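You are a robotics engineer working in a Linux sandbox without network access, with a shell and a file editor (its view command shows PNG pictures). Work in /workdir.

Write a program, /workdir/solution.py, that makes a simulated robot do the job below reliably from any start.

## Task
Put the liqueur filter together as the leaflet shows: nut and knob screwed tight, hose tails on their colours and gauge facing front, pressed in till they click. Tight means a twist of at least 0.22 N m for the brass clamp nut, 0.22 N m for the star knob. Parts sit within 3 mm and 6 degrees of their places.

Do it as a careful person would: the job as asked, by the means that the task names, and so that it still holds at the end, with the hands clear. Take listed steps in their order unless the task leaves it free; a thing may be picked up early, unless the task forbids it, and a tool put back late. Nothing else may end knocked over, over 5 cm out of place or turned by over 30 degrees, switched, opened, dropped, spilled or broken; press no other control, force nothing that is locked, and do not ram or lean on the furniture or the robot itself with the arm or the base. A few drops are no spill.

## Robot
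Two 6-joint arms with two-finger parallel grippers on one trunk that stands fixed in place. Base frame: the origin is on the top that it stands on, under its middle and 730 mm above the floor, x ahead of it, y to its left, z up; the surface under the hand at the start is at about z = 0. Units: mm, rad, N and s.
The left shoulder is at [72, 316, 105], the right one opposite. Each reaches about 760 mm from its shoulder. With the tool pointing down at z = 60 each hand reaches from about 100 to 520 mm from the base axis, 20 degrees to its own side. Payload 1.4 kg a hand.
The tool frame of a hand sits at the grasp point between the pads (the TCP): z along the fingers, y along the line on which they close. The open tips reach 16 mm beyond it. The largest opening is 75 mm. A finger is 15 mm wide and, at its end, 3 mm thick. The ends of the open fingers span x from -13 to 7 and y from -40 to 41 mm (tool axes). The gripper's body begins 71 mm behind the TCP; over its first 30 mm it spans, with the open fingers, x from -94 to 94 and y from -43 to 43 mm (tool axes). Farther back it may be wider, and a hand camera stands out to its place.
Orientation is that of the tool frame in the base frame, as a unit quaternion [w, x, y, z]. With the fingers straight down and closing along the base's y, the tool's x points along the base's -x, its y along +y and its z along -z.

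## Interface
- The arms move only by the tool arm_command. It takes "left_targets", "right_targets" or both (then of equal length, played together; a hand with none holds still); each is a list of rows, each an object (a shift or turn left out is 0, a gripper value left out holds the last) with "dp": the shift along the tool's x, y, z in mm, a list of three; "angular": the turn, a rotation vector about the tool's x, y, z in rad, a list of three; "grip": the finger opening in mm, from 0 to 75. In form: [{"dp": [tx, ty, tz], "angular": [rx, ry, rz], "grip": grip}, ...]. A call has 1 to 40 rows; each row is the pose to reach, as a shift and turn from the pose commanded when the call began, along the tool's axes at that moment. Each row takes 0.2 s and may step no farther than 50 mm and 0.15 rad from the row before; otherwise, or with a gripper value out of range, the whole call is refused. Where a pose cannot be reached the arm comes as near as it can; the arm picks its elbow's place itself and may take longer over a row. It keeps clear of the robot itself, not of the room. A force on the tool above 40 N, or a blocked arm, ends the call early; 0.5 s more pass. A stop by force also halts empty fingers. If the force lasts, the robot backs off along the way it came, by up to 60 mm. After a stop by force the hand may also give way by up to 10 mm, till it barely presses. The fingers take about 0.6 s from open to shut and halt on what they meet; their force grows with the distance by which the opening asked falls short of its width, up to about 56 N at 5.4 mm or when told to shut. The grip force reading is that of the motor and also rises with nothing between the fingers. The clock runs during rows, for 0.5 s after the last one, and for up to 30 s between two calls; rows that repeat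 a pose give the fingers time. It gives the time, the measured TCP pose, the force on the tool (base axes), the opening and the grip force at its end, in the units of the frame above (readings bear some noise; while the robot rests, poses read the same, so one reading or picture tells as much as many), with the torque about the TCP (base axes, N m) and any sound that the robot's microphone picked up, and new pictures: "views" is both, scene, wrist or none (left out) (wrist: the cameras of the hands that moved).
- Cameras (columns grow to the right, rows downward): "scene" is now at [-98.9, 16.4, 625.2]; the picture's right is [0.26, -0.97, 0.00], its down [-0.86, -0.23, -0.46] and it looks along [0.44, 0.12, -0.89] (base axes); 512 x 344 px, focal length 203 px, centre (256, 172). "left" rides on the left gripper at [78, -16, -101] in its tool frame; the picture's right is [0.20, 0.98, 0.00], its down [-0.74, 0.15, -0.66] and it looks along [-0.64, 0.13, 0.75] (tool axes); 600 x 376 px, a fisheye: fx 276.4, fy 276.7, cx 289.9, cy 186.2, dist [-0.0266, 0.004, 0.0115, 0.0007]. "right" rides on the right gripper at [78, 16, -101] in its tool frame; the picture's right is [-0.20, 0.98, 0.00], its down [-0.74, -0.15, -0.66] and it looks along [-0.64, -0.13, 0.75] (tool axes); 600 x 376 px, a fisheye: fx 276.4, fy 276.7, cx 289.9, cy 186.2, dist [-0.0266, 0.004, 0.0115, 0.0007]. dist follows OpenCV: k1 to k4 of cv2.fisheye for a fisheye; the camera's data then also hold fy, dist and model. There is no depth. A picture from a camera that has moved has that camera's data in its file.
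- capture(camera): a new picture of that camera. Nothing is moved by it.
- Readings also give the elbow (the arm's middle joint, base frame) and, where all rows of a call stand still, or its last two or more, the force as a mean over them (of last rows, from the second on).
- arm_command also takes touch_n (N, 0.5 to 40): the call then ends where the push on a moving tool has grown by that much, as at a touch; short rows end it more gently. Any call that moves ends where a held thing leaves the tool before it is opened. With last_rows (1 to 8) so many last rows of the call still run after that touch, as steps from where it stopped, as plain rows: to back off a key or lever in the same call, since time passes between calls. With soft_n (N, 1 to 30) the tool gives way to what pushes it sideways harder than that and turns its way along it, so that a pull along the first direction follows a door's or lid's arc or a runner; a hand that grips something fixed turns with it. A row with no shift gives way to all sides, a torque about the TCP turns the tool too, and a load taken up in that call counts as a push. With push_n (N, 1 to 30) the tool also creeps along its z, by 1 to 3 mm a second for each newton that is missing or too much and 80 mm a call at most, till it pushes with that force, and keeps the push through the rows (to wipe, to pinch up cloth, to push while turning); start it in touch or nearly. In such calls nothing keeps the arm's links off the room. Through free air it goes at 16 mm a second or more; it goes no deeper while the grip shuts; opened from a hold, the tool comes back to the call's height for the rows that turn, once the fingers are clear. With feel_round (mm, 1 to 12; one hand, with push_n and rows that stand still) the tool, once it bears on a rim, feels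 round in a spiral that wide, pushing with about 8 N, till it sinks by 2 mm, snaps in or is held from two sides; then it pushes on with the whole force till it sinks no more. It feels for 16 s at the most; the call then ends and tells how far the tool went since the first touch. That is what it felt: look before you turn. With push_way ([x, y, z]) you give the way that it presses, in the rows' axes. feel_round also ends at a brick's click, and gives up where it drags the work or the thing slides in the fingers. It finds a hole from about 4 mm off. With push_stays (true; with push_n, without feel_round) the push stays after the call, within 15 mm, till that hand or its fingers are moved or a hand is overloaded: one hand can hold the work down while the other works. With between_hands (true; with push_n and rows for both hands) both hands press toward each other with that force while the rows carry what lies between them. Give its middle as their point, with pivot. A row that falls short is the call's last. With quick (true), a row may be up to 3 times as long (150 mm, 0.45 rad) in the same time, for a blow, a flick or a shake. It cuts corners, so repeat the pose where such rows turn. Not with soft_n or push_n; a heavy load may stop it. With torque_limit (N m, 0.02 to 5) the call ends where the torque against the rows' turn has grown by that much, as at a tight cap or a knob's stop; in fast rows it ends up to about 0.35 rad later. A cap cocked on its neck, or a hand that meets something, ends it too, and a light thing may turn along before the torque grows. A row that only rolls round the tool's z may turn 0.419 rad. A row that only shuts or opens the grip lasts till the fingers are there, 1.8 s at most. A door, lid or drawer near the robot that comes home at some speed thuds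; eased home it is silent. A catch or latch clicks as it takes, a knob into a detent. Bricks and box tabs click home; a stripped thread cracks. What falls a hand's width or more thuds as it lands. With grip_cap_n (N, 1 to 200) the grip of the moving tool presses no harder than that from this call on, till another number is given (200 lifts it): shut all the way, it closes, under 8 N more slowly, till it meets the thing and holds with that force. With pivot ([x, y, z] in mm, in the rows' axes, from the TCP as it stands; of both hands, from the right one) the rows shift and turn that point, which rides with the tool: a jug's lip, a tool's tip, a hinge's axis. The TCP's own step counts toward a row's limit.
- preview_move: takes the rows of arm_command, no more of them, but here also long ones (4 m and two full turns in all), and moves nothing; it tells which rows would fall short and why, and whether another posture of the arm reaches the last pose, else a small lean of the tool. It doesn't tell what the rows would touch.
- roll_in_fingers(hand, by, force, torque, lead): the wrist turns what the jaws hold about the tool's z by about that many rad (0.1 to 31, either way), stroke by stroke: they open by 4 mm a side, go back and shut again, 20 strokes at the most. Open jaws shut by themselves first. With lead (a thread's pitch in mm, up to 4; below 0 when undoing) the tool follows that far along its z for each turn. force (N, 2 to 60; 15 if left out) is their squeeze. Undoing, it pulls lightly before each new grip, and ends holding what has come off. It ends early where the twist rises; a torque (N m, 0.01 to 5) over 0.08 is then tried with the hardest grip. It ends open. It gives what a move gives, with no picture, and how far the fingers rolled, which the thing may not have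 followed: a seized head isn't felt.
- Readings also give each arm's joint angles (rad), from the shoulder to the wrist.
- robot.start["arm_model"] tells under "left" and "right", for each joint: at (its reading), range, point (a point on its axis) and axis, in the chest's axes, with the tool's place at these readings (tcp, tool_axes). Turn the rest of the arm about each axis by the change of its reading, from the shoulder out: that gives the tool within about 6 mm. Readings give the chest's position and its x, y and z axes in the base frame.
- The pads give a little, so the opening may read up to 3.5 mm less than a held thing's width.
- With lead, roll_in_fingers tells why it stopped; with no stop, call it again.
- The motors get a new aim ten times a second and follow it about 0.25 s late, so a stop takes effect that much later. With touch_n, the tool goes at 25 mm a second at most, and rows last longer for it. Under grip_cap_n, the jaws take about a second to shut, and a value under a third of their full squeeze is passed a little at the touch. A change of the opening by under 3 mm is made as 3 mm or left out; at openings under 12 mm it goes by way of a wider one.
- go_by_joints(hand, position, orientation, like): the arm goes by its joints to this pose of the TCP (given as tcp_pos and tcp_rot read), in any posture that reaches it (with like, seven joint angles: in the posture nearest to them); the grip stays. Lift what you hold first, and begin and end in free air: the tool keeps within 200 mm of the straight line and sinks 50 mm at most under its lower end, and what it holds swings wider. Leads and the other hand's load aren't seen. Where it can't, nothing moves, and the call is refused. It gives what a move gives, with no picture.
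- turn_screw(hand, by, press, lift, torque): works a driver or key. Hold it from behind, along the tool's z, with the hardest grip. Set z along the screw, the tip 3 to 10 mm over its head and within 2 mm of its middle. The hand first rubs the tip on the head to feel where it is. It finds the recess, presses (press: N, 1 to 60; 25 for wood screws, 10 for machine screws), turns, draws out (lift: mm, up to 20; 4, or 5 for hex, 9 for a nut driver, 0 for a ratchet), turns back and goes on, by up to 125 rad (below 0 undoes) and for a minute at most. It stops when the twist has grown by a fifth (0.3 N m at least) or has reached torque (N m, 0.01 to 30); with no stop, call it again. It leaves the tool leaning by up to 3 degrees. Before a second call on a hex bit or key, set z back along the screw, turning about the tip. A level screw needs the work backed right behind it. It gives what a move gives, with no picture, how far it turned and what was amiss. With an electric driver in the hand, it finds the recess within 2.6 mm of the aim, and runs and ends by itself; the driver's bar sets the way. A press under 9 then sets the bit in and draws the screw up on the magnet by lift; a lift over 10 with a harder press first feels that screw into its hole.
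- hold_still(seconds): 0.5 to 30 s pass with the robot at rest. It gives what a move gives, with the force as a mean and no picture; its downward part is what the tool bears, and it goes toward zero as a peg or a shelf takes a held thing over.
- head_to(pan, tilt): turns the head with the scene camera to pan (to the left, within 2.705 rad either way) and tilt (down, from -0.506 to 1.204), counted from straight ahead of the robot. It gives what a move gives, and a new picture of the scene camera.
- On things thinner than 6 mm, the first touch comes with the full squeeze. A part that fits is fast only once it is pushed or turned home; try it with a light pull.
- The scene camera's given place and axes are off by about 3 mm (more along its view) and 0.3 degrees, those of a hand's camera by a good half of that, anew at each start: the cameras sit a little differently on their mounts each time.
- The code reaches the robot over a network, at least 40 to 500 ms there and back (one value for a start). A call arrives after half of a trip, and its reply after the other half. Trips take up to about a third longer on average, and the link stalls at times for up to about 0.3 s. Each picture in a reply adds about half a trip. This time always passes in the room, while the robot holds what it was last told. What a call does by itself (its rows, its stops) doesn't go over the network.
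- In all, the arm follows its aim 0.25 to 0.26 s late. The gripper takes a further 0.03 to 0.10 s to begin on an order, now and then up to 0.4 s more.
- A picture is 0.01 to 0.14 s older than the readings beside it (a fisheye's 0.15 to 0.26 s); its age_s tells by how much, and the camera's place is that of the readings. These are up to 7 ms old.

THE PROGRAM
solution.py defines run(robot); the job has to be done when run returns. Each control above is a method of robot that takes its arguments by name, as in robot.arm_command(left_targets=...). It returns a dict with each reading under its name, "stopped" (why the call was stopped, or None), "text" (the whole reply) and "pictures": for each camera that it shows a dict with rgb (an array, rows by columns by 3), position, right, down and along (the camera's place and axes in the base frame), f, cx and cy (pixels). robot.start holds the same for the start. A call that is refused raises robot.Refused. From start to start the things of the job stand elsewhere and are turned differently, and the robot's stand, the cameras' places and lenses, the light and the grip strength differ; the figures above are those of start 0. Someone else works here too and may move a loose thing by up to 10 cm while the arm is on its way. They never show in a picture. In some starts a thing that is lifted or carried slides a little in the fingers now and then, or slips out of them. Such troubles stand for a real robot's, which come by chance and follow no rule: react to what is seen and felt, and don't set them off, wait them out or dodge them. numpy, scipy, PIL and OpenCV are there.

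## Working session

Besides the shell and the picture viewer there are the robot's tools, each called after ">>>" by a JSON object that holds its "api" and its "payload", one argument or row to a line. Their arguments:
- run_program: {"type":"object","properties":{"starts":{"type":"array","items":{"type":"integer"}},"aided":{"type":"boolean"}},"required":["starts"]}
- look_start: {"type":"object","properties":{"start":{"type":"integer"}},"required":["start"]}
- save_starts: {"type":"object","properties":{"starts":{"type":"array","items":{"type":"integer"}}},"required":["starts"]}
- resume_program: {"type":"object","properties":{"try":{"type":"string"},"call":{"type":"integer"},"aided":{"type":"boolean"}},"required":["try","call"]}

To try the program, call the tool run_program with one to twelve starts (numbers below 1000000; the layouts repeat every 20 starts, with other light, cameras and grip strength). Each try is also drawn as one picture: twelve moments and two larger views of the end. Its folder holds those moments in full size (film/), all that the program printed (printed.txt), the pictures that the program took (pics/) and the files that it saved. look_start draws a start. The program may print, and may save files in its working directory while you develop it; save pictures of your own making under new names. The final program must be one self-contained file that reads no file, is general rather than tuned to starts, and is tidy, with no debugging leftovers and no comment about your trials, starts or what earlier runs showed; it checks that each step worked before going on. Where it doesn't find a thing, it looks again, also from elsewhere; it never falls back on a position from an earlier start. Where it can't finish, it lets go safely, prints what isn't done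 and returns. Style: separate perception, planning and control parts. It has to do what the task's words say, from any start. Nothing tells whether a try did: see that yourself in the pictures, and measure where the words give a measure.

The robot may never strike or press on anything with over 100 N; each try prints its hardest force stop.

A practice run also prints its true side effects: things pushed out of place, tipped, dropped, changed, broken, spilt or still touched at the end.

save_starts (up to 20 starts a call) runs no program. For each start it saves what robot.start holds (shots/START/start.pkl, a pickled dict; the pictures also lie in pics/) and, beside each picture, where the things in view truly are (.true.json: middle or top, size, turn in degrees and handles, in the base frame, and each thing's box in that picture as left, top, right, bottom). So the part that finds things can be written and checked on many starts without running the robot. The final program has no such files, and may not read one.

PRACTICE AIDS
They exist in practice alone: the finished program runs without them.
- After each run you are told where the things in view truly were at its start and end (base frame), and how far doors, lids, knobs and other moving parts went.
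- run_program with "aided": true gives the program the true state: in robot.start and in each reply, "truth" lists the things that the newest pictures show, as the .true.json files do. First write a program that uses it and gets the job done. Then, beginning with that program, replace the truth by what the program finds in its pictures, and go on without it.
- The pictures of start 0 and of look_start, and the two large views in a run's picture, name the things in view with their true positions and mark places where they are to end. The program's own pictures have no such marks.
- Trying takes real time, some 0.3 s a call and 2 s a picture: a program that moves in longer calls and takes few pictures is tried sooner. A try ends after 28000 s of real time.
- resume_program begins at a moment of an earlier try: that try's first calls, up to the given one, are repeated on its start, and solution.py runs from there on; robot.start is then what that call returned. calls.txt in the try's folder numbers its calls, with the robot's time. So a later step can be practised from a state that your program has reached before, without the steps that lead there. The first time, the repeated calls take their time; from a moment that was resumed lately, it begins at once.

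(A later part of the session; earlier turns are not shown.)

```bash
cd /workdir && sed -n 1,340p src/d_planning.py
```

```text
from c_vision import *
# ======================================================================================
# Planning
# ======================================================================================


class Trouble(Exception):
    """A step did not work out as planned."""


class NoWay(Trouble):
    """An arm cannot get to a place."""


class Lost(Trouble):
    """A part has to be looked for anew, first near a place."""

    def __init__(self, message, kind, place):
        super().__init__(message)
        self.kind, self.place = kind, place


class World:
    """What is known of the table: the base, the parts that are not in a hand, the boards and their fixtures."""

    def __init__(self):
        self.base, self.parts, self.boards, self.fixtures = None, [], [], list(PLATES)
        self.wall, self.doubts = -430.0, []

    def things(self, without=None):
        things = [(part.kind.shape, part.pose) for part in self.parts if part is not without]
        return things + ([(BASE, self.base)] if self.base else [])

    def loose(self, kind):
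        return [part for part in self.parts if part.kind is kind and not part.mounted]

    def mounted(self, kind):
        return [part for part in self.parts if part.kind is kind and part.mounted]

    def lose(self, part, why):
        """Forgets a part whose pose is in doubt. Gives the trouble that tells of it."""
        self.parts.remove(part)
        return Lost(f"{why} the {part.kind.name}", part.kind, part.middle)

    def add_boards(self, boards):
        self.boards, self.fixtures = boards, list(PLATES)
        for shape, pose in boards:
            self.wall = min(self.wall, pose.p[1] - 255)
            if shape is BOWL_BOARD:
                self.fixtures += [(fixture, pose @ place) for fixture, place in BOARD_FIXTURES]

    def move_base(self, pose):
        """Takes note that the base, and all that is mounted on it, stands at a pose."""
        pose = Pose(flat(pose.p), spin(UP, pose.yaw))
        for part in self.parts:
            if part.mounted:
                part.pose = pose @ self.base.inv @ part.pose
        self.base = pose

    def grounded(self, part):
        """A part's pose, lifted if it was seen lower than what it lies on."""
        points = part.pose(part.kind.shape.hull)
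        return part.pose.shifted(UP * max((self.floor(points) - points[:, 2]).max(), 0))

    def floor(self, points):
        """The height of the table or the board under each point."""
        heights = np.zeros(len(points))
        for shape, pose in self.boards:
            heights[shape.distance(pose.inv(points * [1, 1, 0] + UP * 4)) < 3] = BOARD_TOP
        return heights


def hand_turn(azimuth, pitch):
    """The tool's axes with level jaws and the fingers leaning toward the azimuth by the pitch."""
    return spin(UP, azimuth) @ spin(EY, -pitch) @ DOWN


def radial_pose(arm, azimuth, reach, height, pitch):
    return Pose(arm.chain.foot + spin(UP, azimuth) @ vec(reach, 0, height), hand_turn(azimuth, pitch))


def straight(arm, start, goal, spare=-0.02):
    """Joint waypoints for a straight move, or None if a part of it is out of reach."""
    step = goal.minus(start)
    count = int(max(norm(step[:3]) / 12, norm(step[3:]) / 0.06)) + 1
    path = [arm.chain.solve(start.stepped(step * (i + 1) / count)) for i in range(count)]
    return None if any(q is None or arm.room(q) < spare for q in path) else path


def raised(arm, q, height):
    """The posture lifted to a height; the fingers lean outward where the wrist can bend no further."""
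    pose = arm.chain.pose(q)
    if pose.p[2] >= height:
        return q
    for inward in range(0, 200, 20):
        place = pose.p + UP * (height - pose.p[2]) - unit(flat(pose.p) - arm.chain.foot) * inward
        lifted = arm.chain.solve(Pose(place, pose.R))
        if lifted is not None:
            return np.clip(lifted, arm.chain.low + arm.offset + 0.03, arm.chain.high + arm.offset - 0.03)
    return q


def beads(a, b, radius, count):
    """A row of spheres (x, y, z, radius) that stands for a link."""
    return np.c_[np.linspace(a, b, count), np.full(count, radius)]


def link_spheres(tool, joints):
    """Spheres for an arm's stand and upper arm, and for the rest of it."""
    foot = joints[0] * [1, 1, 0]
    lower = [beads(foot + (-5, -62, 58), foot + (-5, 62, 58), 42, 3), beads(foot + UP * 104, joints[1], 48, 2),
             beads(joints[1], joints[2], 36, 7)]
    upper = [beads(joints[2], joints[3], 36, 7), beads(tool((-55, 0, -240)), tool((-44, 0, -80)), 58, 4),
             beads(tool((75, 0, -110)), tool((0, 0, -25)), 40, 3)]
    return np.vstack(lower), np.vstack(upper)


HEAD_POST = np.vstack([beads(vec(0, 0, 0), vec(0, 0, 20), 50, 2), beads(vec(0, 0, 40), vec(-90, 0, 640), 32, 16)])


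class Space:
    """Tells how much room one arm has, with its load, among the things and the rest of the robot.

    The slack, from 0 to 1, gives up the safety margins. Plans are made without it and carried out with it.
    """

    FREE, TRAVEL_HEIGHT, BACK, ARMS_APART = 18.0, 55.0, 470.0, 40.0
    SCATTER = vec(0.25, 0.25, 0.3, 0.4, 0.4, 0.5)

    def __init__(self, world, arm, without=None, other_parked=False, slack=0.0):
        self.world, self.arm, self.slack = world, arm, slack
        self.margin, self.floor_margin = 2.5 - 4 * slack, 0.6 - 2 * slack
        other = arm.other.chain.frames(arm.other.parking if other_parked else arm.other.q)
        things = world.things(without) + world.fixtures
        self.points = np.vstack([pose(shape.skin) for shape, pose in things])
        self.tree = cKDTree(self.points)
        self.spheres = np.vstack([HEAD_POST, np.vstack(link_spheres(*other[:2])) + (0, 0, 0, self.ARMS_APART)])
        self.back = max([self.BACK] + [part.pose.p[0] + 45 for part in world.parts])

    def joints(self, tool):
        """The posture for a pose of the tool, or None unless its fingers point downward and close about level."""
        if tool.axis[2] < 0.1 * self.slack - 0.4 and abs(tool.R[2, 1]) < 0.3 + 0.1 * self.slack:
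            return self.arm.joints(tool, 0.04 - 0.04 * self.slack)

    def self_gap(self, q, width, load=None):
        """The least clearance from the rest of the robot and from the room's walls."""
        tool, joints, _ = self.arm.chain.frames(q)
        body = hand_body(self.arm.hand, round(width))
        (lower, upper), bulk = link_spheres(tool, joints), tool(body.bulk)
        spheres, links, hull = np.vstack([self.spheres, lower[:-2]]), np.vstack([lower[5:], upper[:7]]), tool(body.hull)
        apart = np.linalg.norm(links[:, None, :3] - self.spheres[:, :3], axis=-1) - self.spheres[:, 3] - links[:, 3:]
        gaps = [body.distance(tool.inv(spheres[:, :3])) - spheres[:, 3], apart,
                links[:, 1] - links[:, 3] - self.world.wall, hull[:, 1] - self.world.wall,
                self.back + 0.5 * hull[:, 2] - hull[:, 0], bulk[:, 2] - 4 - 1.8 * self.world.floor(bulk)]
        if load:
            gaps.append(load.kind.shape.distance((tool @ load.pose).inv(spheres[:, :3])) - spheres[:, 3])
        return min(gap.min() for gap in gaps)

    def gap(self, q, width, load=None):
        """The least clearance in a posture, up to 30 mm."""
        tool = self.arm.chain.pose(q)
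        near = self.points[self.tree.query_ball_point(tool((-10, 0, -70)), 165, return_sorted=False)]
        gap = min(self.self_gap(q, width, load), hand_body(self.arm.hand, round(width)).gap(tool.inv(near)))
        if load:
            held, shape = tool @ load.pose, load.kind.shape
            near = self.points[self.tree.query_ball_point(held(shape.ball[0]), shape.ball[1] + 30)]
            gap = min(gap, shape.gap(held.inv(near)))
        return gap

    def over_floor(self, tool, width):
        """How far the fingers are above the table or the board."""
        hull = tool(hand_body(self.arm.hand, round(width)).hull)
        return (hull[:, 2] - self.world.floor(hull)).min()

    def lowest(self, q, width, load):
        tool = self.arm.chain.pose(q)
        points = tool(hand_body(self.arm.hand, round(width)).hull)
        points = np.vstack([points, (tool @ load.pose)(load.kind.shape.hull)]) if load else points
        return tool.p, points[:, 2].min()

    def stations(self, q, width, load):
        """Postures through which the arm may get away from one, or get to it."""
        arm, pose = self.arm, self.arm.chain.pose(q)
        stations = [raised(arm, q, height) for height in (90, 140, 190, 240, 300) if height > pose.p[2] + 15]
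        if self.gap(q, width, load) < self.FREE + 5:
            side = unit(flat(pose.R[:, 0]))
            ways = (-pose.axis * 50, UP * 30, UP * 60, side * 45 + UP * 8, -side * 45 + UP * 8)
            exits = [e for e in (arm.joints(pose.shifted(way)) for way in ways) if e is not None]
            stations += exits + [raised(arm, e, 230) for e in exits]
        azimuth = heading(pose.p - arm.chain.foot)
        tucks = [arm.joints(radial_pose(arm, azimuth, *rest)) for rest in ((250, 215, 22), (270, 310, 48))]
        return stations + [tuck for tuck in tucks if tuck is not None]

    def way_out(self, width, distance):
        """Joint waypoints by which the open hand best leaves what it has let go."""
        arm, pose, options = self.arm, self.arm.pose, []
        for i, way in enumerate((-pose.axis, unit(UP - pose.axis), UP, unit(flat(-pose.axis) + UP * 0.4))):
            path = straight(arm, pose, pose.shifted(way * distance))
            if path:
                options.append((min(4, *(self.gap(q, width) for q in path)) - 0.2 * i, path))
        path = np.linspace(arm.q, raised(arm, arm.q, pose.p[2] + distance), 6)[1:]
        options.append((min(4, *(self.gap(q, width) for q in path)) - 1, path))
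        return max(options, key=lambda option: option[0])[1]

    def route(self, start, goal, width, load=None):
        """The postures between which the arm gets safely to the goal by turning its joints evenly."""
        nodes = np.array([start, goal] + self.stations(start, width, load) + self.stations(goal, width, load))
        ends = [(self.gap(q, width, load), *self.lowest(q, width, load)) for q in (start, goal)]

        def clear(q):
            place, low = self.lowest(q, width, load)
            need = min([self.FREE] + [gap - 1.5 + 0.25 * max(norm(place - p) - 40, 0) for gap, p, _ in ends])
            level = min([self.TRAVEL_HEIGHT] + [z - 2 + norm(flat(place - p)) * 0.7 for _, p, z in ends])
            return low >= level and self.gap(q, width, load) >= need

        @lru_cache(maxsize=None)
        def passable(a, b):
            postures = np.linspace(nodes[a], nodes[b], int(lengths[a, b] / 14) + 3)
            return all(map(clear, postures[np.argsort(np.arange(len(postures)) * 0.618 % 1)[::-1]]))

        random = np.random.default_rng(0)
        for extra in (0, 25, 50):
            samples = nodes[random.integers(len(nodes), size=8 * extra)] + random.normal(size=(8 * extra, 6)) * self.SCATTER
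            free = (q for q in samples if self.arm.room(q) > 0.03 and clear(q))
            nodes = np.vstack([nodes, *islice(free, extra)])
            lengths = np.linalg.norm((nodes[:, None] - nodes) * [350, 300, 300, 220, 170, 110], axis=-1)
            order = shortest_way(lengths + 25, passable)
            if order:
                return nodes[order]
        raise NoWay("there is no free way for the arm")


def shortest_way(costs, passable):
    """The cheapest way from node 0 to node 1, or None. A leg is only checked once it lies on the way."""
    for _ in range(250):
        total, before = dijkstra(costs, indices=1, return_predecessors=True)
        if not np.isfinite(total[0]):
            return None
        order = [0]
        while order[-1] != 1:
            order.append(before[order[-1]])
        blocked = next((leg for leg in zip(order, order[1:]) if not passable(*leg)), None)
        if blocked is None:
            return order
        costs[blocked] = costs[blocked[::-1]] = np.inf


def parking(world, arm):
    """A posture that keeps the arm high and out of the other one's way."""
    side, space = 1 if arm.hand == "left" else -1, Space(world, arm)
    postures = [arm.joints(radial_pose(arm, side * azimuth, 230, 205, 19)) for azimuth in (45, 25, 0)]
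    return next((q for q in postures if space.self_gap(q, 75) > 25), postures[-1])


def shortfall(value, enough):
    return max(0.0, 1 - value / enough) ** 2


def posture_cost(arm, q):
    """Favours postures away from the joints' ends and with little roll."""
    return 2 * shortfall(arm.room(q), 0.15) + 0.12 * (q[5] ** 2 + 2 * (q[4] - np.pi / 2) ** 2)


@dataclass(eq=False)
class Grasp:
    """The tool's pose in a part's frame. Grasps of one family differ only by a turn about its axis."""

    tool: Pose
    width: float
    opening: float
    family: tuple
    cost: float = 0.0


@lru_cache(maxsize=None)
def grasps(kind):
    """All the ways to take a part between the pads."""

    def make(point, azimuth, pitch, width, opening, family, cost=0.0):
        R = hand_turn(azimuth, pitch)
        return Grasp(Pose(point - R @ PAD_POINT, R), width, opening, (pitch, *family), cost + min(abs(pitch) / 60, 1) ** 2)

    around, pitches = range(0, 360, 15), (-40, -30, -20, -10, 0, 10, 20, 28, 35, 42, 48)
    steep = (-105, -90, -75, -62, -56, -52, -48, *pitches, 55, 59, 62, 75, 90, 105)
    if kind is GAUGE:
        rim = [make(UP * 34, az, p, 44.7, 64, (az,), 0.7 * (-55 < p < -15)) for az in (90, 270) for p in steep]
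        askew = [Grasp(grasp.tool.turned(spin(EY, angle), UP * 36.8), 44.7, 64, (*grasp.family, angle), grasp.cost + 0.3)
                 for grasp in rim for angle in ((-45, -25, 25, 45) if abs(grasp.family[0]) > 50 else (-15, -8, 8, 15))]
        return rim + askew + [make(UP * 34, az, p, 18, 40, (az,), 1) for az in (0, 180) for p in steep]
    if kind is SEAL:
        return [make(spin(UP, az + side) @ vec(37.6, 0, z), az, p, 7.7, 26, (side, z), cost)
                for z, cost in ((7.5, 0), (6, 1)) for az in around for side in (90, -90) for p in pitches]
    heights, width, opening = {DISC: ((8.5,), 57.6, 75), PAD: ((3, 6), 58, 75), NUT: ((9,), 36.9, 58),
                               KNOB: ((14, 19), 39.5, 60), BOWL: ((95,), 27, 52)}.get(kind, ((9.5,), 24, 44))
    barbs = [make(UP * 25, az, p, 11.5, 28, (25,), 1.5) for az in (0, 180) for p in steep if abs(p) > 50]
    return barbs * (kind in FITTINGS) + [make(UP * z, az, p, width, opening, (z,), 0.5 * i)
                                         for i, z in enumerate(heights) for az in around
                                         for p in (steep if kind in (BLUE, YELLOW, KNOB) else pitches)]


def centred(held, grasp):
    """A part's pose in the tool frame once the closing pads have centred and squared it."""
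    meant = grasp.tool.inv
    return Pose(held.p * [1, 0, 1] + meant.p * EY, meant.R)


@dataclass(eq=False)
class Goal:
    """Where a part is to go.

    The seats are the poses that will do, on the base or else on the table. The part comes straight
    down from the entry height, may be let go up to the drop height, and is turned by the twist or
    pressed with the force. A faced part is held so that the camera sees its front or its back.
    """

    seats: list
    entry: float
    drop: float = 0.0
    twist: float = 0.0
    force: float = 0.0
    on_base: bool = True
    faced: bool = False


@dataclass
class Placing:
    seat: Pose
    release: float
    cost: float


@dataclass
class Transfer:
    arm: object
    part: Part
    grasp: Grasp
    goal: Goal
    cost: float
```

```bash
cd /workdir && sed -n 341,660p src/d_planning.py
```

```text
def cheapest(options):
    return min((option for option in options if option), key=lambda option: option.cost, default=None)


def opened(width):
    """The opening at which a held part is let go."""
    return min(width + 12, 75)


def placing(space, held, width, goal):
    """The best way to bring a part, held at a pose in the tool frame, to its goal; or None."""
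    arm, opening, options = space.arm, opened(width), []
    if goal.faced and abs(unit(held.inv(arm.mount.p) - UP * GAUGE.middle)[1]) < 0.35 - 0.1 * space.slack:
        return None
    for seat in goal.seats:
        at = space.world.base @ seat if goal.on_base else seat
        tool = at @ held.inv
        tools = [tool.shifted(UP * goal.entry), tool.shifted(UP * goal.drop)]
        tools += [tools[1].turned(spin(UP, -goal.twist), at.p)] * bool(goal.twist)
        postures = [space.joints(pose) for pose in tools]
        if all(q is not None for q in postures):
            give = arm.give(postures[1], -UP * goal.force * (1 - 0.3 * space.slack))
            if not goal.force or arm.room(postures[1] + give) > 0 and space.self_gap(postures[1] + give, width) > 0:
                cost = max(posture_cost(arm, q) for q in postures) + (norm(give) / 0.21) ** 2
                options.append((cost, seat, tool, postures[0]))
    best = None
    for cost, seat, tool, above in sorted(options, key=lambda option: option[0]):
        if best and cost > best.cost:
            break
        release, least = None, space.gap(above, opening)
        for z in np.linspace(goal.drop, 0, int(goal.drop / 3) + 1):
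            lowered = tool.shifted(UP * z)
            q = space.joints(lowered)
            gap = -99 if q is None or space.over_floor(lowered, opening) < space.floor_margin else space.gap(q, opening)
            if gap < space.margin:
                break
            release, least = z, min(least, gap) if release is None else least
        if release is not None and least > space.margin:
            best = cheapest([best, Placing(seat, release, cost + release / 25 + 3 * shortfall(least, 10))])
            if goal.drop and least > 6:
                break
    return best


APPROACH = 62.0


class Planner:
    """Chooses the arm, the grasp and, if need be, a stop on the way for the next move of a part."""

    GOOD, STOP_COST = 5.0, 2.0

    def __init__(self, world, arms, shunned, slack=0.0):
        self.world, self.arms, self.shunned, self.slack = world, arms, shunned, slack
        self.spaces, self.placings, self.stands = {}, {}, {}

    def space(self, arm, without=None):
        if (arm, without) not in self.spaces:
            self.spaces[arm, without] = Space(self.world, arm, without, True, self.slack)
        return self.spaces[arm, without]

    def picks(self, arm, pose, choice):
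        """The grasps with which an arm reaches a part at a pose, with their costs and postures."""
        space = self.space(arm)
        for grasp in choice:
            tool = pose @ grasp.tool
            shifts = (0 * UP, -tool.axis * APPROACH, UP * 25)
            postures = list(takewhile(lambda q: q is not None, (space.joints(tool.shifted(shift)) for shift in shifts)))
            if len(postures) == 3 and space.over_floor(tool, grasp.opening) > space.floor_margin:
                slant = min(abs(tool.R[2, 1]), abs(tool.R[2, 1] - grasp.tool.R[2, 1] * (pose.tilt < 10)))
                cost = grasp.cost + max(posture_cost(arm, q) for q in postures) + 40 * slant ** 2
                cost += 2.5 * sum(other is arm and norm(tool.p - at.p) < 40 and norm(tool.minus(at)[3:]) < 0.4
                                  for other, at in self.shunned)
                yield cost + 0.02 * max(between(tool.axis, -UP) - 35, 0), grasp, postures

    def transfer(self, arm, part, goal, pose=None):
        """The cheapest way for an arm to take a part, where it is or at another pose, to a goal."""
        def key(grasp):
            return arm, goal, grasp.family if goal.on_base else grasp

        choice = [grasp for grasp in grasps(part.kind) if self.placings.get(key(grasp), True)]
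        picks = sorted(self.picks(arm, pose or self.world.grounded(part), choice), key=lambda pick: pick[0])
        space, best = self.space(arm, part if pose else None), None
        for cost, grasp, (low, high, _) in picks:
            if best and cost >= best.cost:
                break
            if key(grasp) not in self.placings:
                self.placings[key(grasp)] = placing(self.space(arm, part), grasp.tool.inv, grasp.width, goal)
            way = self.placings[key(grasp)]
            if way and not (best and cost + way.cost >= best.cost):
                for opening in (grasp.opening, grasp.width + 9):
                    gap = min(space.gap(q, opening) for q in (low, (low + high) / 2, high))
                    if gap > space.margin:
                        total = cost + way.cost + 5 * shortfall(gap, 10) + (opening < grasp.opening)
                        best = cheapest([best, Transfer(arm, part, replace(grasp, opening=opening), goal, total)])
                    if gap > 4:
                        break
        return best

    def direct(self, part, goal, pose=None):
        return cheapest(self.transfer(arm, part, goal, pose) for arm in self.arms)

    def by_way_of(self, part, stops, pose=None):
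        """The cheapest move of a part to one of some stops, each a goal with the cost of going on from it."""
        for stop, onward in stops:
            move = self.direct(part, stop, pose)
            if move:
                return replace(move, cost=move.cost + self.STOP_COST + onward)

    @staticmethod
    def ranked(goal, moves):
        """Groups a goal's seats, the best first, by the cost of the moves that go on from them."""
        options = sorted(((move.cost, seat) for move, seat in zip(moves, goal.seats) if move), key=lambda option: option[0])
        counts = {sum(cost <= options[0][0] + more for cost, _ in options) for more in (0.7, 2, np.inf)} - {0}
        return [(replace(goal, seats=[seat for _, seat in options[:n]]), options[n - 1][0]) for n in sorted(counts)]

    def onward(self, part, goal, pose=None):
        """The cheapest move of a part to its goal or, for a fitting, into any free port for a better grasp."""
        best = self.direct(part, goal, pose)
        if part.kind in FITTINGS and not (best and best.cost < self.GOOD):
            if part not in self.stands:
                stand = stand_goal(self.world, part)
                direct = lru_cache(lambda *seat: self.direct(part, goal, self.world.base @ Pose(seat[:3], spin(UP, seat[3]))))
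                moves = [direct(*seat.p, seat.yaw * (not part.kind.round)) for seat in stand.seats]
                self.stands[part] = self.ranked(stand, moves)
            best = cheapest([best, self.by_way_of(part, self.stands[part], pose)])
        return best

    def relay(self, part, goal):
        """A move of a part to a place on the table from where it can go on."""
        table = Goal(table_seats(self.world, self.arms, part, part.kind.lies), 30, on_base=False)
        return self.by_way_of(part, self.ranked(table, [self.onward(part, goal, pose) for pose in table.seats]))

    def next_move(self, parts, goal):
        """The next move of one of some parts toward a goal, or None."""
        best = cheapest(self.onward(part, goal) for part in parts)
        if not best or best.cost > 2.5 * self.GOOD:
            best = cheapest([best, self.relay(best.part if best else parts[0], goal)])
        return best


def table_seats(world, arms, part, lies, spots=5):
    """Poses in which a part, turned in one of some ways, can be laid on free places of the bare table."""
    things = world.things(part) + world.fixtures + world.boards
    tree = cKDTree(np.vstack([pose(shape.skin) for shape, pose in things] + [circle(70), circle(30)])[:, :2])
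    places = np.mgrid[110:440:10, -360:500:10].reshape(2, -1).T.astype(float)
    room = tree.query(places)[0] - np.linalg.norm(part.kind.shape.hull - part.kind.shape.ball[0], axis=1).mean()
    reaches = np.sort([np.linalg.norm(places - arm.chain.foot[:2], axis=1) for arm in arms], axis=0)
    costs = ((reaches[0] - 310) / 100) ** 2 + (np.maximum(reaches[-1] - 420, 0) / 200) ** 2 - np.minimum(room, 70) / 25
    chosen = []
    for i in np.argsort(costs):
        if room[i] > 22 and len(chosen) < spots and all(norm(places[i] - other) > 70 for other in chosen):
            chosen.append(places[i])
    seats = []
    for place, yaw, lie in product(chosen, range(0, 360, 20), lies):
        R = spin(UP, yaw) @ lie
        middle = R @ part.kind.shape.ball[0]
        seats.append(Pose((*place - middle[:2], -(part.kind.shape.hull @ R[2]).min()), R))
    return seats


STACK = (DISC, PAD, DISC, PAD, DISC, PAD, DISC)
STACK_HEIGHTS = BOSS_TOP + np.r_[0, np.cumsum([10 if kind is DISC else 4 for kind in STACK])]
NUT_SEAT, BOWL_SEAT, KNOB_SEAT, THREAD_TRAVEL = STACK_HEIGHTS[-1], DECK + 5, DECK + 110, 8.0
YAWS = range(0, 360, 15)


def rod_goal(height, drop, twist=0.0):
    """The goal of a part that goes down over the rod."""
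    return Goal(upright(height, YAWS), ROD_TOP + 9 - height, drop, twist)


def port_goal(kind):
    """The goal of a fitting. Only the gauge has a front."""
    seats = [Pose(PORTS[kind.name], spin(UP, yaw)) for yaw in YAWS]
    return Goal(seats if kind.round else seats[:1], 24, force=28, faced=not kind.round)


def stand_goal(world, part):
    """The goal of a fitting that is only to be stood loosely in any free port."""
    others = [other.pose.p for other in world.parts if other is not part]
    ports = [port for port in PORTS.values() if all(norm(other - world.base(port)) > 25 for other in others)]
    return Goal([Pose(port, spin(UP, yaw)) for port in ports for yaw in YAWS], 24, 6)


@dataclass
class Strokes:
    """How a hand turns something about the upright through a point: the sweep of its azimuth in degrees."""

    arm: object
    point: np.ndarray
    depth: float
    pitch: float
    sweep: float = 0.0
    cost: float = 0.0

    def tool(self, angle, lift=0.0, lean=0.0):
        R = hand_turn(heading(self.point - self.arm.chain.foot) + angle, self.pitch + lean)
        return Pose(self.point + UP * lift - R[:, 2] * self.depth, R)

    @property
    def angle(self):
        return wrap(heading(self.arm.pose.R[:, 1]) - 90 - heading(self.point - self.arm.chain.foot))

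    def arc(self, end, sink=0.0):
        """Joint waypoints from where the tool is to an angle."""
        stops = np.linspace((self.angle, 0), (end, -sink), int(abs(end - self.angle) / 5) + 2)[1:]
        path = [self.arm.joints(self.tool(angle, lift), -0.04) for angle, lift in stops]
        if any(q is None for q in path):
            raise Trouble("a turn of the hand is out of reach")
        return path


def plan_strokes(world, arms, point, depth):
    """The strokes with the widest sweep and the least lean."""
    options = []
    for arm in arms:
        space = Space(world, arm, other_parked=True)
        for pitch in (0, 6, 12, 18, 24, 30):
            strokes = Strokes(arm, point, depth, pitch)
            for sweep in range(10, 91, 10):
                postures = [arm.joints(strokes.tool(angle), 0.03) for angle in (0, sweep, -sweep)]
                if any(q is None or space.self_gap(q, 58) < 8 for q in postures):
                    break
                strokes.sweep = sweep
                strokes.cost = 90 / sweep + pitch / 8 + posture_cost(arm, postures[0])
            options.append(strokes if strokes.sweep >= 20 else None)
    if not cheapest(options):
        raise Trouble("no hand can turn anything on the rod")
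    return cheapest(options)


def footprint_gaps(base, points):
    """How far points are from the base's foot; negative under it."""
    beyond = np.abs(base.inv(points)[:, :2]) - (115, 65)
    return np.linalg.norm(np.maximum(beyond, 0), axis=1) + np.minimum(beyond.max(1), 0)


def spot_cost(arms, base):
    """What speaks against assembling the filter with the base at a pose."""
    def outside(value, low, high):
        return max(low - value, value - high, 0) / 20

    near, far = sorted(norm(base.p - arm.chain.foot) for arm in arms)
    ports = [flat(base(port)) for port in PORTS.values()]
    reach = sum(min(outside(norm(port - arm.chain.foot), 210, 350) for arm in arms) ** 2 for port in ports) / 2
    cramped = sum(outside(norm(port), 120, np.inf) ** 2 for port in ports) * 3
    return outside(near, 245, 295) ** 2 + 0.03 * outside(far, 0, 420) ** 2 + reach + cramped


def pressable(world, arms, base):
    """Whether the hands could press in all the fittings if the filter stood at a pose."""
    ahead = copy(world)
    ahead.base = base
    ahead.parts = [Part(kind, base @ Pose(UP * height), True) for kind, height in ((BOWL, BOWL_SEAT), (KNOB, KNOB_SEAT))]
    spaces = [Space(ahead, arm, other_parked=True) for arm in arms]
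    for kind in FITTINGS:
        choice = {grasp.family: grasp for grasp in grasps(kind) if grasp.cost < 0.6}.values()
        if not any(placing(space, grasp.tool.inv, grasp.width, port_goal(kind)) for grasp in choice for space in spaces):
            return False
    return True


def base_shift(world, arms):
    """The base's next shift on a free way to the best spot, and how much better that spot is."""
    start = world.base
    parts = [part.pose(part.kind.shape.hull) for part in world.parts if not part.mounted]
    points = np.vstack(parts + [pose(shape.points) for shape, pose in world.boards + world.fixtures] + [circle(50)])
    least = np.minimum(footprint_gaps(start, points) - 4, 18)

    @lru_cache(maxsize=None)
    def clear(x, y):
        return (footprint_gaps(start.shifted((x, y, 0)), points) >= least).all()

    def passable(a, b):
        return all(clear(*np.round(point / 5) * 5) for point in np.linspace(a, b, int(norm(b - a) / 10) + 2))

    def cost(spot):
        return spot_cost(arms, spot) + sum(6 * shortfall(footprint_gaps(spot, part).min(), 55) for part in parts)

    shifts = np.mgrid[-280:60:10, -200:201:10].reshape(2, -1).T.astype(float)
    costs = vec(*[cost(start.shifted((*shift, 0))) + norm(shift) / 200 for shift in shifts])
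    present = cost(start) + 20 * (not pressable(world, arms, start))
    for shift in shifts[np.argsort(costs)][:np.sum(costs < present)]:
        spot = start.shifted((*shift, 0))
        bends = (shift, shift * [1, 0], shift * [0.7, 0], shift * [0, 1]) if clear(*shift) else ()
        bend = next((bend for bend in bends if passable(0 * shift, bend) and passable(bend, shift)), None)
        if bend is not None and pressable(world, arms, spot):
            return vec(*(bend if norm(bend) > 20 else shift), 0), present - cost(spot)
    return np.zeros(3), 0.0


def sleeve_hold(spot, R):
    """The tool's pose that has the base's sleeve deep between the pads."""
    return Pose(spot + UP * 84 - R @ vec(-4, 0, -6), R)


def haul_grip(world, arms, spot):
    """The arm and the tool's axes for sliding the base to a spot, with the pull along the pads."""
    options, way = [], unit(spot - world.base.p)
    for arm in arms:
        space = Space(world, arm, other_parked=True)
        for azimuth in range(-120, 121, 10):
            R = hand_turn(azimuth, 46)
            tools = [sleeve_hold(p, R) for p in (world.base.p, (world.base.p + spot) / 2, spot + way * 35)]
            postures = [arm.joints(tool, 0.2) for tool in (tools[0].shifted(-R[:, 2] * 80), *tools)]
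            if all(q is not None for q in postures) and min(space.gap(q, 50) for q in postures[:2]) > 3:
                cost = max(posture_cost(arm, q) for q in postures) + (R[:, 1] @ way) ** 2
                options.append((cost + 4 * shortfall(min(space.self_gap(q, 16) for q in postures), 25), arm, R))
    if not options:
        raise Trouble("the base is out of reach")
    return min(options, key=lambda option: option[0])[1:]
```

```bash
cd /workdir && cat src/e_control.py src/f_scout.py
```

```text
from d_planning import *
# ======================================================================================
# Control
# ======================================================================================


class Link:
    """The robot's calls and its newest readings."""

    def __init__(self, robot):
        self.robot, self.start = robot, robot.start
        self.readings, self.clicks = dict(robot.start), 0

    def call(self, name, **arguments):
        reply = getattr(self.robot, name)(**arguments)
        self.readings.update(reply)
        self.clicks += any(sound in str(reply.get("heard")) for sound in ("snap", "click"))
        return reply


class Arm:
    """Moves one hand. Joint angles and poses are the true ones, as far as they are known."""

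    FRICTION = vec(4.5, 10, 10, 7, 5.5, 5.5) * 1e-3
    DITHER = vec(12, 24, 24, 16, 13, 14) * 1e-3
    FADE = (1.1, 0.93, 0.77, 0.62, 0.48, 0.35, 0.22)
    STIFFNESS = vec(78, 80, 80, 12, 10, 10) * 1e3
    BACKLASH = vec(3.0, 0.5, 0.5, 0.5, 2.2, 1.0) * 1e-3

    def __init__(self, link, hand):
        self.link, self.hand = link, hand
        start = link.readings
        self.model = self.chain = Chain(start["arm_model"][hand], vec(*start["chest position"]))
        self.offset, self.way, self.sag = np.zeros((3, 6))
        self.aim, self.push = self.read_pose, np.zeros(3)
        self.given_mount = self.mount = self.aim.inv @ camera_pose(start["pictures"][hand])
        self.load = self.other = self.parking = None
        self.held_width = 0.0

    def correct(self, offset, shift):
        start = self.link.start
        self.chain = Chain(start["arm_model"][self.hand], vec(*start["chest position"]) + shift)
        self.offset = offset

    def reading(self, name):
        return self.link.readings[f"{self.hand}_{name}"]

    @property
    def read_pose(self):
        w, x, y, z = self.reading("tcp_rot")
        return Pose(self.reading("tcp_pos"), Rotation.from_quat([x, y, z, w]).as_matrix())

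    @property
    def width(self):
        return float(self.reading("grip_width"))

    @property
    def q(self):
        return self.true_joints(self.read_pose)

    @property
    def pose(self):
        return self.chain.pose(self.q)

    def true_joints(self, read_pose):
        q = self.model.solve(read_pose)
        if q is None:
            q = np.delete(self.reading("joint angles"), 2)
        return q + self.offset - self.BACKLASH * self.way

    def room(self, q):
        return self.chain.room(q - self.offset)

    def joints(self, pose, spare=0.03):
        """The joint angles for a pose, or None if it is out of reach."""
        q = self.chain.solve(pose)
        return q if q is not None and self.room(q) >= spare else None

    def call(self, name, **arguments):
        """One of the robot's own routines, after which the commanded pose is set anew."""
        reply = self.link.call(name, hand=self.hand, **arguments)
        self.resync()
        return reply

    def resync(self):
        self.aim, self.push = self.read_pose, np.zeros(3)
        try:
            self.link.call("go_by_joints", hand=self.hand, position=list(self.reading("tcp_pos")),
                           orientation=list(self.reading("tcp_rot")),
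                           like=list(self.reading("joint angles")))
        except self.link.robot.Refused:
            pass

    def send(self, aims, grip=None, **options):
        """Sends commanded poses as rows. The reply tells under "short" if the arm fell short."""
        chain = [self.aim]
        for aim in aims:
            last, step = chain[-1], aim.minus(chain[-1])
            count = int(max(norm(step[:3]) / 48, norm(step[3:]) / 0.145)) + 1
            chain += [last.toward(aim, (i + 1) / count) for i in range(count)]
        for first in range(1, len(chain), 40):
            batch, rows = chain[first:first + 40], []
            for aim in batch:
                step = self.aim.inv @ aim
                rows.append({"dp": step.p.tolist(), "angular": rotvec(step.R).tolist()})
            if grip is not None:
                rows[0]["grip"] = float(np.clip(grip, 0, 75))
            final = first + 40 >= len(chain)
            extra = {k: v for k, v in options.items() if final or k != "views"}
            reply = self.link.call("arm_command", **{self.hand + "_targets": rows}, **extra)
            self.aim = batch[-1]
            reply["short"] = bool(reply["stopped"]) or any("out of reach" in key for key in reply)
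            if reply["short"] or {"push_n", "soft_n"} & set(options):
                self.resync()
                break
        return reply

    def give(self, q, force):
        """How far each joint yields when the tool pushes with a force."""
        return force @ self.chain.jacobian(q)[:3] / self.STIFFNESS

    def rocking(self, q):
        """The dither's swing of each joint, signed so that the fingertips stay as still as they can."""
        swings = self.DITHER * np.array([(1, *signs) for signs in product((1, -1), repeat=5)])
        tips = self.chain.jacobian(q, self.chain.pose(q)(UP * 20))[:3]
        return swings[np.linalg.norm(swings @ tips.T, axis=1).argmin()]

    def follow(self, path, pace=35.0, rest=0, push=(0, 0, 0), dither=False, **options):
        """Follows joint waypoints at a pace in mm per row.

        Each joint is led by what it gives under the force with which the tool is to push at the
        end, and by its friction. A dither that fades at the end frees the joints of friction instead.
        """
        path = np.array([self.q, *path])
        poses = [self.chain.pose(q) for q in path]
        steps = np.array([b.minus(a) for a, b in zip(poses, poses[1:])])
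        lengths = np.maximum(np.linalg.norm(steps[:, :3], axis=1), np.linalg.norm(steps[:, 3:], axis=1) * 280)
        along, growth = np.r_[0, np.cumsum(lengths + 1e-6)], vec(*push) - self.push
        rows = int(max(along[-1] / pace, norm(growth) / 3)) + 1
        shares = np.r_[0.35, np.arange(1, rows), rows - 0.35, rows] / rows if rows > 1 else np.ones(1)
        swings = np.zeros(len(shares))
        if dither:
            swings = np.repeat([0.75] * (rows // 2) + list(self.FADE) + [0], 2)[:-1]
            swings *= (-1) ** (np.arange(len(swings))[::-1] + 1 >> 1)
            shares = np.minimum(np.arange(1, len(swings) + 1) / rows, 1)
        aims, last, rocking = [], path[0], self.rocking(path[-1])
        for share, swung in zip(shares, swings):
            q = vec(*[np.interp(share * along[-1], along, angles) for angles in path.T])
            self.way = np.where(np.abs(q - last) > 6e-4, np.sign(q - last), self.way) * (not dither)
            wanted = q - self.offset + (self.FRICTION + self.BACKLASH) * self.way + self.sag + rocking * swung
            wanted += self.give(q, self.push + growth * share)
            aims.append(self.model.pose(np.clip(wanted, self.chain.low + 0.004, self.chain.high - 0.004)))
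            last = q
        self.push = vec(*push)
        return self.send(aims + aims[-1:] * rest, **options)

    def line(self, goal, pace=15.0, **options):
        """Moves the tool straight to a pose."""
        path = straight(self, self.pose, goal)
        if path is None:
            raise Trouble("a straight move is out of reach")
        return self.follow(path, pace, **options)

    def settle(self, goal, tolerance=1.0, tries=2, pace=8.0, **options):
        """Moves straight to a pose in free air and learns how far the arm sags there."""
        for _ in range(tries):
            reply = self.line(goal, pace, dither=True, **options)
            if reply["short"]:
                break
            self.sag = np.clip(self.sag + 0.85 * (self.chain.solve(goal) - self.q), -0.035, 0.035)
            if norm(self.pose(UP * 20) - goal(UP * 20)) <= tolerance:
                break
        return reply

    def stir(self, pose, radius, sink):
        """Moves the tool to and fro in changing level directions while it slowly sinks to a pose."""
        ends = [pose.shifted(spin(UP, 165 * i) @ EX * radius + UP * sink * (1 - i / 12)) for i in range(13)]
        return self.follow([q for q in map(self.chain.solve, ends + [pose]) if q is not None], 3)

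    def stay(self, rows=1, **options):
        return self.send([self.aim] * rows, **options)

    def view(self, reply=None):
        """The hand camera's picture from a reply, or a new one, with the camera at its true place."""
        reply = reply or self.link.call("capture", camera=self.hand)
        picture = reply["pictures"][self.hand]
        return self.view_at(picture, self.true_joints(camera_pose(picture) @ self.given_mount.inv) - self.offset, self.width)

    def view_at(self, picture, angles, width=75):
        tool = self.chain.pose(angles + self.offset)
        return View(picture, tool @ self.mount, [(hand_shape(self.hand, round(width)), tool)], tool, self, angles)

    def squeeze(self, force):
        return self.stay(grip=0, grip_cap_n=force)

    def holds(self):
        """Whether the load is still between the pads."""
        self.squeeze(self.load.kind.squeeze)
        return self.width > max(self.held_width - 8, 2)

    def release(self, opening):
        self.stay(grip=opening)
        self.load, self.sag = None, np.zeros(6)

    def carry(self, pose, pace, **options):
        """Takes the load straight to a pose."""
        reply = self.line(pose @ self.load.pose.inv, pace, **options)
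        if reply["short"]:
            raise Trouble(f"the hand with the {self.load.kind.name} was stopped")
        return reply

    def gives_to_pull(self, force):
        """Whether the load follows a light pull upward. The first pull only takes up the slack."""
        self.follow([self.q], push=UP * force)
        height = self.pose.p[2]
        self.follow([self.q], push=UP * force)
        rise = self.pose.p[2] - height
        note("rise", rise)
        self.relax()
        return rise > 2

    def relax(self):
        """Takes back any push and stays where the tool is."""
        return self.follow([self.q])

    def haul(self, goal):
        """Draws a gripped thing over the table, taking a part of its weight."""
        pull, lift = unit(flat(goal.p - self.pose.p)) * 9, UP * 8
        self.follow([self.q], push=pull + lift)
        for _ in range(int(norm(goal.p - self.pose.p) / 35) + 2):
            rest = flat(goal.p - self.pose.p)
            if norm(rest) < 8:
                break
            stage = goal.shifted(unit(rest) * min(0, 40 - norm(rest)))
            if self.line(stage, 10, push=pull + lift, rest=1)["short"]:
                return
            note("haul", pull, self.pose.minus(stage) * DEG, self.width, self.reading("ft_force"))
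            if norm(flat(stage.p - self.pose.p)) > 25:
                break
            pull = pull + 0.3 * flat(stage.p - self.pose.p)
            pull *= min(1, 24 / norm(pull))
        self.relax()
from e_control import *
# ======================================================================================
# Moving about and looking
# ======================================================================================


class Mover:
    """Moves the arms among the known things."""

    def __init__(self, robot):
        self.link, self.world = Link(robot), World()
        self.arms = [Arm(self.link, hand) for hand in HANDS]
        self.arms[0].other, self.arms[1].other = self.arms[::-1]
        self.choose_parking()

    def choose_parking(self):
        for arm in self.arms:
            arm.parking = parking(self.world, arm)

    def raise_arms(self):
        for arm in self.arms:
            high = raised(arm, arm.q, 200)
            arm.follow([*np.linspace(arm.q, high, 5)[1:], *np.linspace(high, arm.parking, 12)[1:]], grip=75)

    def travel(self, arm, goal, grip=None, picture=True):
        """Takes the arm to a posture by a free way. Gives the last reply."""
        if goal is None:
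            raise Trouble("a place is out of reach")
        space, width = Space(self.world, arm), max(arm.width, grip or 0)
        stops = space.route(arm.q, goal, width, arm.load)
        tight = [space.gap(q, width, arm.load) < 27 for q in stops]
        path = []
        for i in range(1, len(stops)):
            path += list(np.linspace(stops[i - 1], stops[i], 13)[1:])
            last = i == len(stops) - 1
            if last or any(tight[i - 1:i + 2]):
                near = len(path) == 12 and norm(arm.chain.pose(stops[i]).p - arm.pose.p) < 90
                options = {"rest": 1, "views": "wrist"} if last and picture else {}
                reply, path = arm.follow(path, 20 if near else 35, grip=grip, **options), []
                if reply["short"]:
                    note("short", reply["stopped"], [k for k in reply if "reach" in k])
                    raise Trouble(f"the {arm.hand} arm was stopped on its way")
        return reply

    def park(self, arm):
        if np.abs(arm.parking - arm.q).max() > 0.06:
            self.travel(arm, arm.parking, picture=False)

    def withdraw(self, arm, distance=45):
        """Takes the open hand away from what it has let go. Gives the reply, with a picture."""
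        return arm.follow(Space(self.world, arm).way_out(arm.width, distance), 15, rest=1, views="wrist")


class Scout(Mover):
    """Finds out where things are and keeps the world up to date."""

    FAR, NEAR = (230, 205, 19), (165, 170, 0)
    INNER = ((-85, NEAR), (-30, NEAR), (-35, FAR), (0, FAR))
    OUTER = ((35, FAR), (30, NEAR), (85, NEAR), (125, NEAR))

    def look(self, arm, reply=None, without=None):
        """A hand camera's view, in which the mounted parts hide other things."""
        view = arm.view(reply)
        view.blockers += [(part.kind.shape, part.pose) for part in self.world.parts if part.mounted and part is not without]
        return view

    def look_from(self, arm, azimuth, reach, height, pitch):
        """The view from a place around an arm's foot, as a list that is empty if it cannot get there."""
        postures = (arm.joints(radial_pose(arm, azimuth, reach, height, pitch + lean)) for lean in (0, 3, 6, 9))
        q = next((q for q in postures if q is not None), None)
        if q is None or arm.load or Space(self.world, arm, other_parked=True).gap(q, 75) < 20:
            return []
        self.park(arm.other)
        try:
            return [self.look(arm, self.travel(arm, q, 75))]
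        except NoWay:
            return []

    def look_round(self, stations, aside=0):
        return [view for arm, side in zip(self.arms, (1, -1)) for azimuth, place in stations
                for view in self.look_from(arm, side * (azimuth + aside), *place)]

    def look_at(self, place, asides=(0,)):
        """Views of a place on the table from the nearer arm."""
        arm = min(self.arms, key=lambda arm: norm(flat(place) - arm.chain.foot))
        azimuth, reach = heading(place - arm.chain.foot), norm(flat(place) - arm.chain.foot)
        stations = [(max(reach - 30, 150), 170, 0)] * (reach < 320) + [(np.clip(reach - 128, 170, 440), 205, 19)]
        views = []
        for aside in asides:
            views += next(filter(None, (self.look_from(arm, azimuth + aside, *station) for station in stations)), [])
        return views

    def locate_base(self):
        """The base's pose as the head's camera has it."""
        for pan in (0, 0.3, -0.3, 0.6, -0.6):
            picture = self.link.call("head_to", pan=pan, tilt=1.05)["pictures"]["scene"]
            seen = find_base(View(picture, camera_pose(picture)))
            if seen:
                note("located", seen.support, seen.pose.p, seen.pose.yaw)
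                return Pose(flat(seen.pose.p), spin(UP, seen.pose.yaw))
        raise Trouble("the filter's base is nowhere to be seen")

    def study_base(self, arm):
        """Views of the base with the wrist in several postures. They also tell the camera's true place."""
        base = self.world.base
        azimuth, reach, views = heading(base.p - arm.chain.foot), min(norm(base.p - arm.chain.foot), 470), []
        for aside, back, height, pitch, roll in ((0, 90, 215, 22, 0), (14, 130, 210, 19, -30), (-10, 40, 225, 29, 25)):
            pose = radial_pose(arm, azimuth + aside, reach - back, height, pitch)
            q = arm.joints(Pose(pose.p, pose.R @ spin(UP, -roll)))
            if q is not None:
                views.append(arm.view(self.travel(arm, q)))
        self.park(arm)
        arm.mount = camera_mount(arm.hand, arm.given_mount, [View(self.link.start["pictures"][arm.hand], Pose()), *views])
        return [arm.view_at(view.picture, view.angles) for view in views]

    def calibrate(self, views, reach, marks=()):
        """Finds the arms' joint errors from views of the base and of landmarks. Gives the views set right."""
        rolls = range(-(reach // 4), reach // 4 + 1, 2)
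        sightings = [(view, view.seek(BASE, self.world.base, spread(30, 30, 8, 8), reach, rolls)) for view in views]
        sightings = [(view, seen) for view, seen in sightings if seen.support > 0.55 and seen.share > 0.5]
        note("cal", [(view.arm.hand[0], round(seen.support, 2)) for view, seen in sightings], len(marks))
        if {view.arm for view, _ in sightings} != set(self.arms):
            raise Trouble("a hand's camera did not find the base")
        errors, self.world.base = arm_errors(self.arms, sightings, self.world.base, marks)
        for arm, error in errors.items():
            note("errors", np.degrees(error[0]), error[1])
            arm.correct(*error)
        return [view.arm.view_at(view.picture, view.angles) for view in views]

    def missing(self, kind):
        """How many parts of a kind are not accounted for."""
        return kind.count - sum(part.kind is kind for part in self.world.parts + [a.load for a in self.arms if a.load])

    def take_stock(self, views, kinds, on_base=False):
        world = self.world
        for view in views:
            view.blockers.append((BASE, world.base))
        for kind in kinds:
            if self.missing(kind) > 0:
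                doubts = [place for other, place in world.doubts if other is kind]
                found = inventory(views, kind, world.things() + PLATES, self.missing(kind), on_base and world.base, doubts)
                note("found", kind.name, [(part.middle, round(part.pose.tilt)) for part in found])
                world.parts += found

    def survey(self):
        """Finds the base, the boards and the parts, and calibrates the arms on them."""
        world = self.world
        world.base = self.locate_base()
        views = self.calibrate([view for arm in self.arms for view in self.study_base(arm)], 32)
        views += self.look_round(self.INNER)
        world.add_boards(find_boards(views, []))
        self.choose_parking()
        views += self.look_round(self.OUTER)
        views = self.calibrate(views, 16, landmarks(views))
        for view in views:
            keep(view)
        self.take_stock(views, KINDS)
        world.add_boards(find_boards(views, world.parts))
        self.choose_parking()
        for kind in KINDS:
            self.search(kind)

    def search(self, kind, near=None):
        """Looks for missing parts of a kind: first near a place, then all over the table and on the base."""
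        left = max(self.missing(kind) - 1, 0)
        if self.missing(kind) > left and near is not None:
            views = self.look_at(near, (-14, 14))
            for view in views:
                keep(view)
            self.take_stock(views, [kind], norm(flat(near - self.world.base.p)) < 190)
        for aside in (14, -14):
            if self.missing(kind) > left:
                self.take_stock(self.look_round(self.INNER + self.OUTER, aside), KINDS)
            if self.missing(kind) > left and near is not None:
                self.take_stock(self.look_at(self.world.base.p, (-aside, aside / 3, aside * 1.5)), [kind], True)

    def see_base(self, view, reach=14):
        """The base's pose as a hand camera has it."""
        base = self.world.base
        _, start = view.slide(BASE, base, reach)
        seen = view.fit(BASE, start, spread(6, 2, 0.4, 3), (8, 6, 5, 4, 3, 2, 2), base)
        note("base", round(seen.support, 2), round(seen.share, 2), seen.pose.minus(base) * DEG)
        keep(view, [(BASE, seen.pose)])
        if seen.support < 0.42 or seen.share < 0.1:
            raise Trouble("the base is not where it was")
        self.world.move_base(seen.pose)
        return seen.pose

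    def see_part(self, view, part, reach):
        """Looks for a loose part where it should be, or else nearby, and updates its pose."""
        kind, before = part.kind, part.pose
        seen = track(view, part, before, reach)
        if seen.score < 0.6 or before.tilt > 45 and reach > 8:
            for other in find_parts(view, kind, self.world.things(part) + PLATES, part.middle)[:1]:
                seen = other if other.score > seen.score + 0.04 else seen
        note("see", kind.name, seen.score, seen.support, seen.share, seen.pose.minus(before) * DEG)
        keep(view, [(kind.shape, seen.pose)])
        if not seen.score and seen.support < 0.65:
            self.world.doubts.append((kind, part.middle))
            raise self.world.lose(part, "the camera does not find")
        part.pose = like(part, seen.pose)
        moved = part.pose.minus(before)
        if norm(moved[:3]) > 12 or norm(moved[3:]) > 0.25:
            raise self.world.lose(part, "something has moved")

    def see_load(self, arm, view):
        """Measures how the held part sits in the hand."""
        load = arm.load
        seen = track_load(view, load)
        pose = view.tool.inv @ seen.pose
        note("load", seen.support, seen.share, pose.minus(load.pose) * DEG)
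        keep(view, [(load.kind.shape, seen.pose)])
        if seen.support > 0.45:
            load.pose = like(load, pose)
        return seen.support > 0.45

    def aim(self, arm, reply, seat):
        """Measures the load and the base in one view; gives a seat on the base as that view has it."""
        view, load = self.look(arm, reply), arm.load
        if not self.see_load(arm, view):
            raise Trouble(f"the {load.kind.name} has slid in the hand")
        held = [(load.kind.shape, view.tool @ load.pose)] * (load.kind is not BOWL)
        view.blockers += held
        base = self.see_base(view)
        if load.kind is KNOB:
            view.blockers = view.blockers[:1] + held
            _, start = view.slide(NECK, base, 8, 1)
            neck = view.fit(NECK, start, spread(4, 2, 0.1, 0.1), (4, 3, 2, 2), base)
            note("neck", neck.support, neck.share, neck.pose(seat.p) - base(seat.p))
            keep(view, [(NECK, neck.pose)])
            base = neck.pose if neck.support > 0.45 else base
        return base @ seat

    def is_seated(self, view, part):
        """Whether a view shows a part that counts as mounted at its place on the base."""
        seat = self.world.base.inv @ part.pose
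        view.blockers.append((part.kind.shape, part.pose))
        expected = self.see_base(view) @ seat
        view.blockers.pop()
        seen = refit(view, part.kind, expected, spread(1.5, 0.7, 0.5, 5), 4)
        off = seen.pose.minus(expected)
        colour = view.agreement(part.kind, seen.pose) if part.kind.colours else 1.0
        note("seated", colour, seen.support, seen.share, off * DEG)
        keep(view, [(part.kind.shape, seen.pose)])
        return seen.support > 0.4 and colour > (0.45 if part.kind in STACK else 0.2) and norm(off[:2]) < 5 and abs(off[2]) < 5
```

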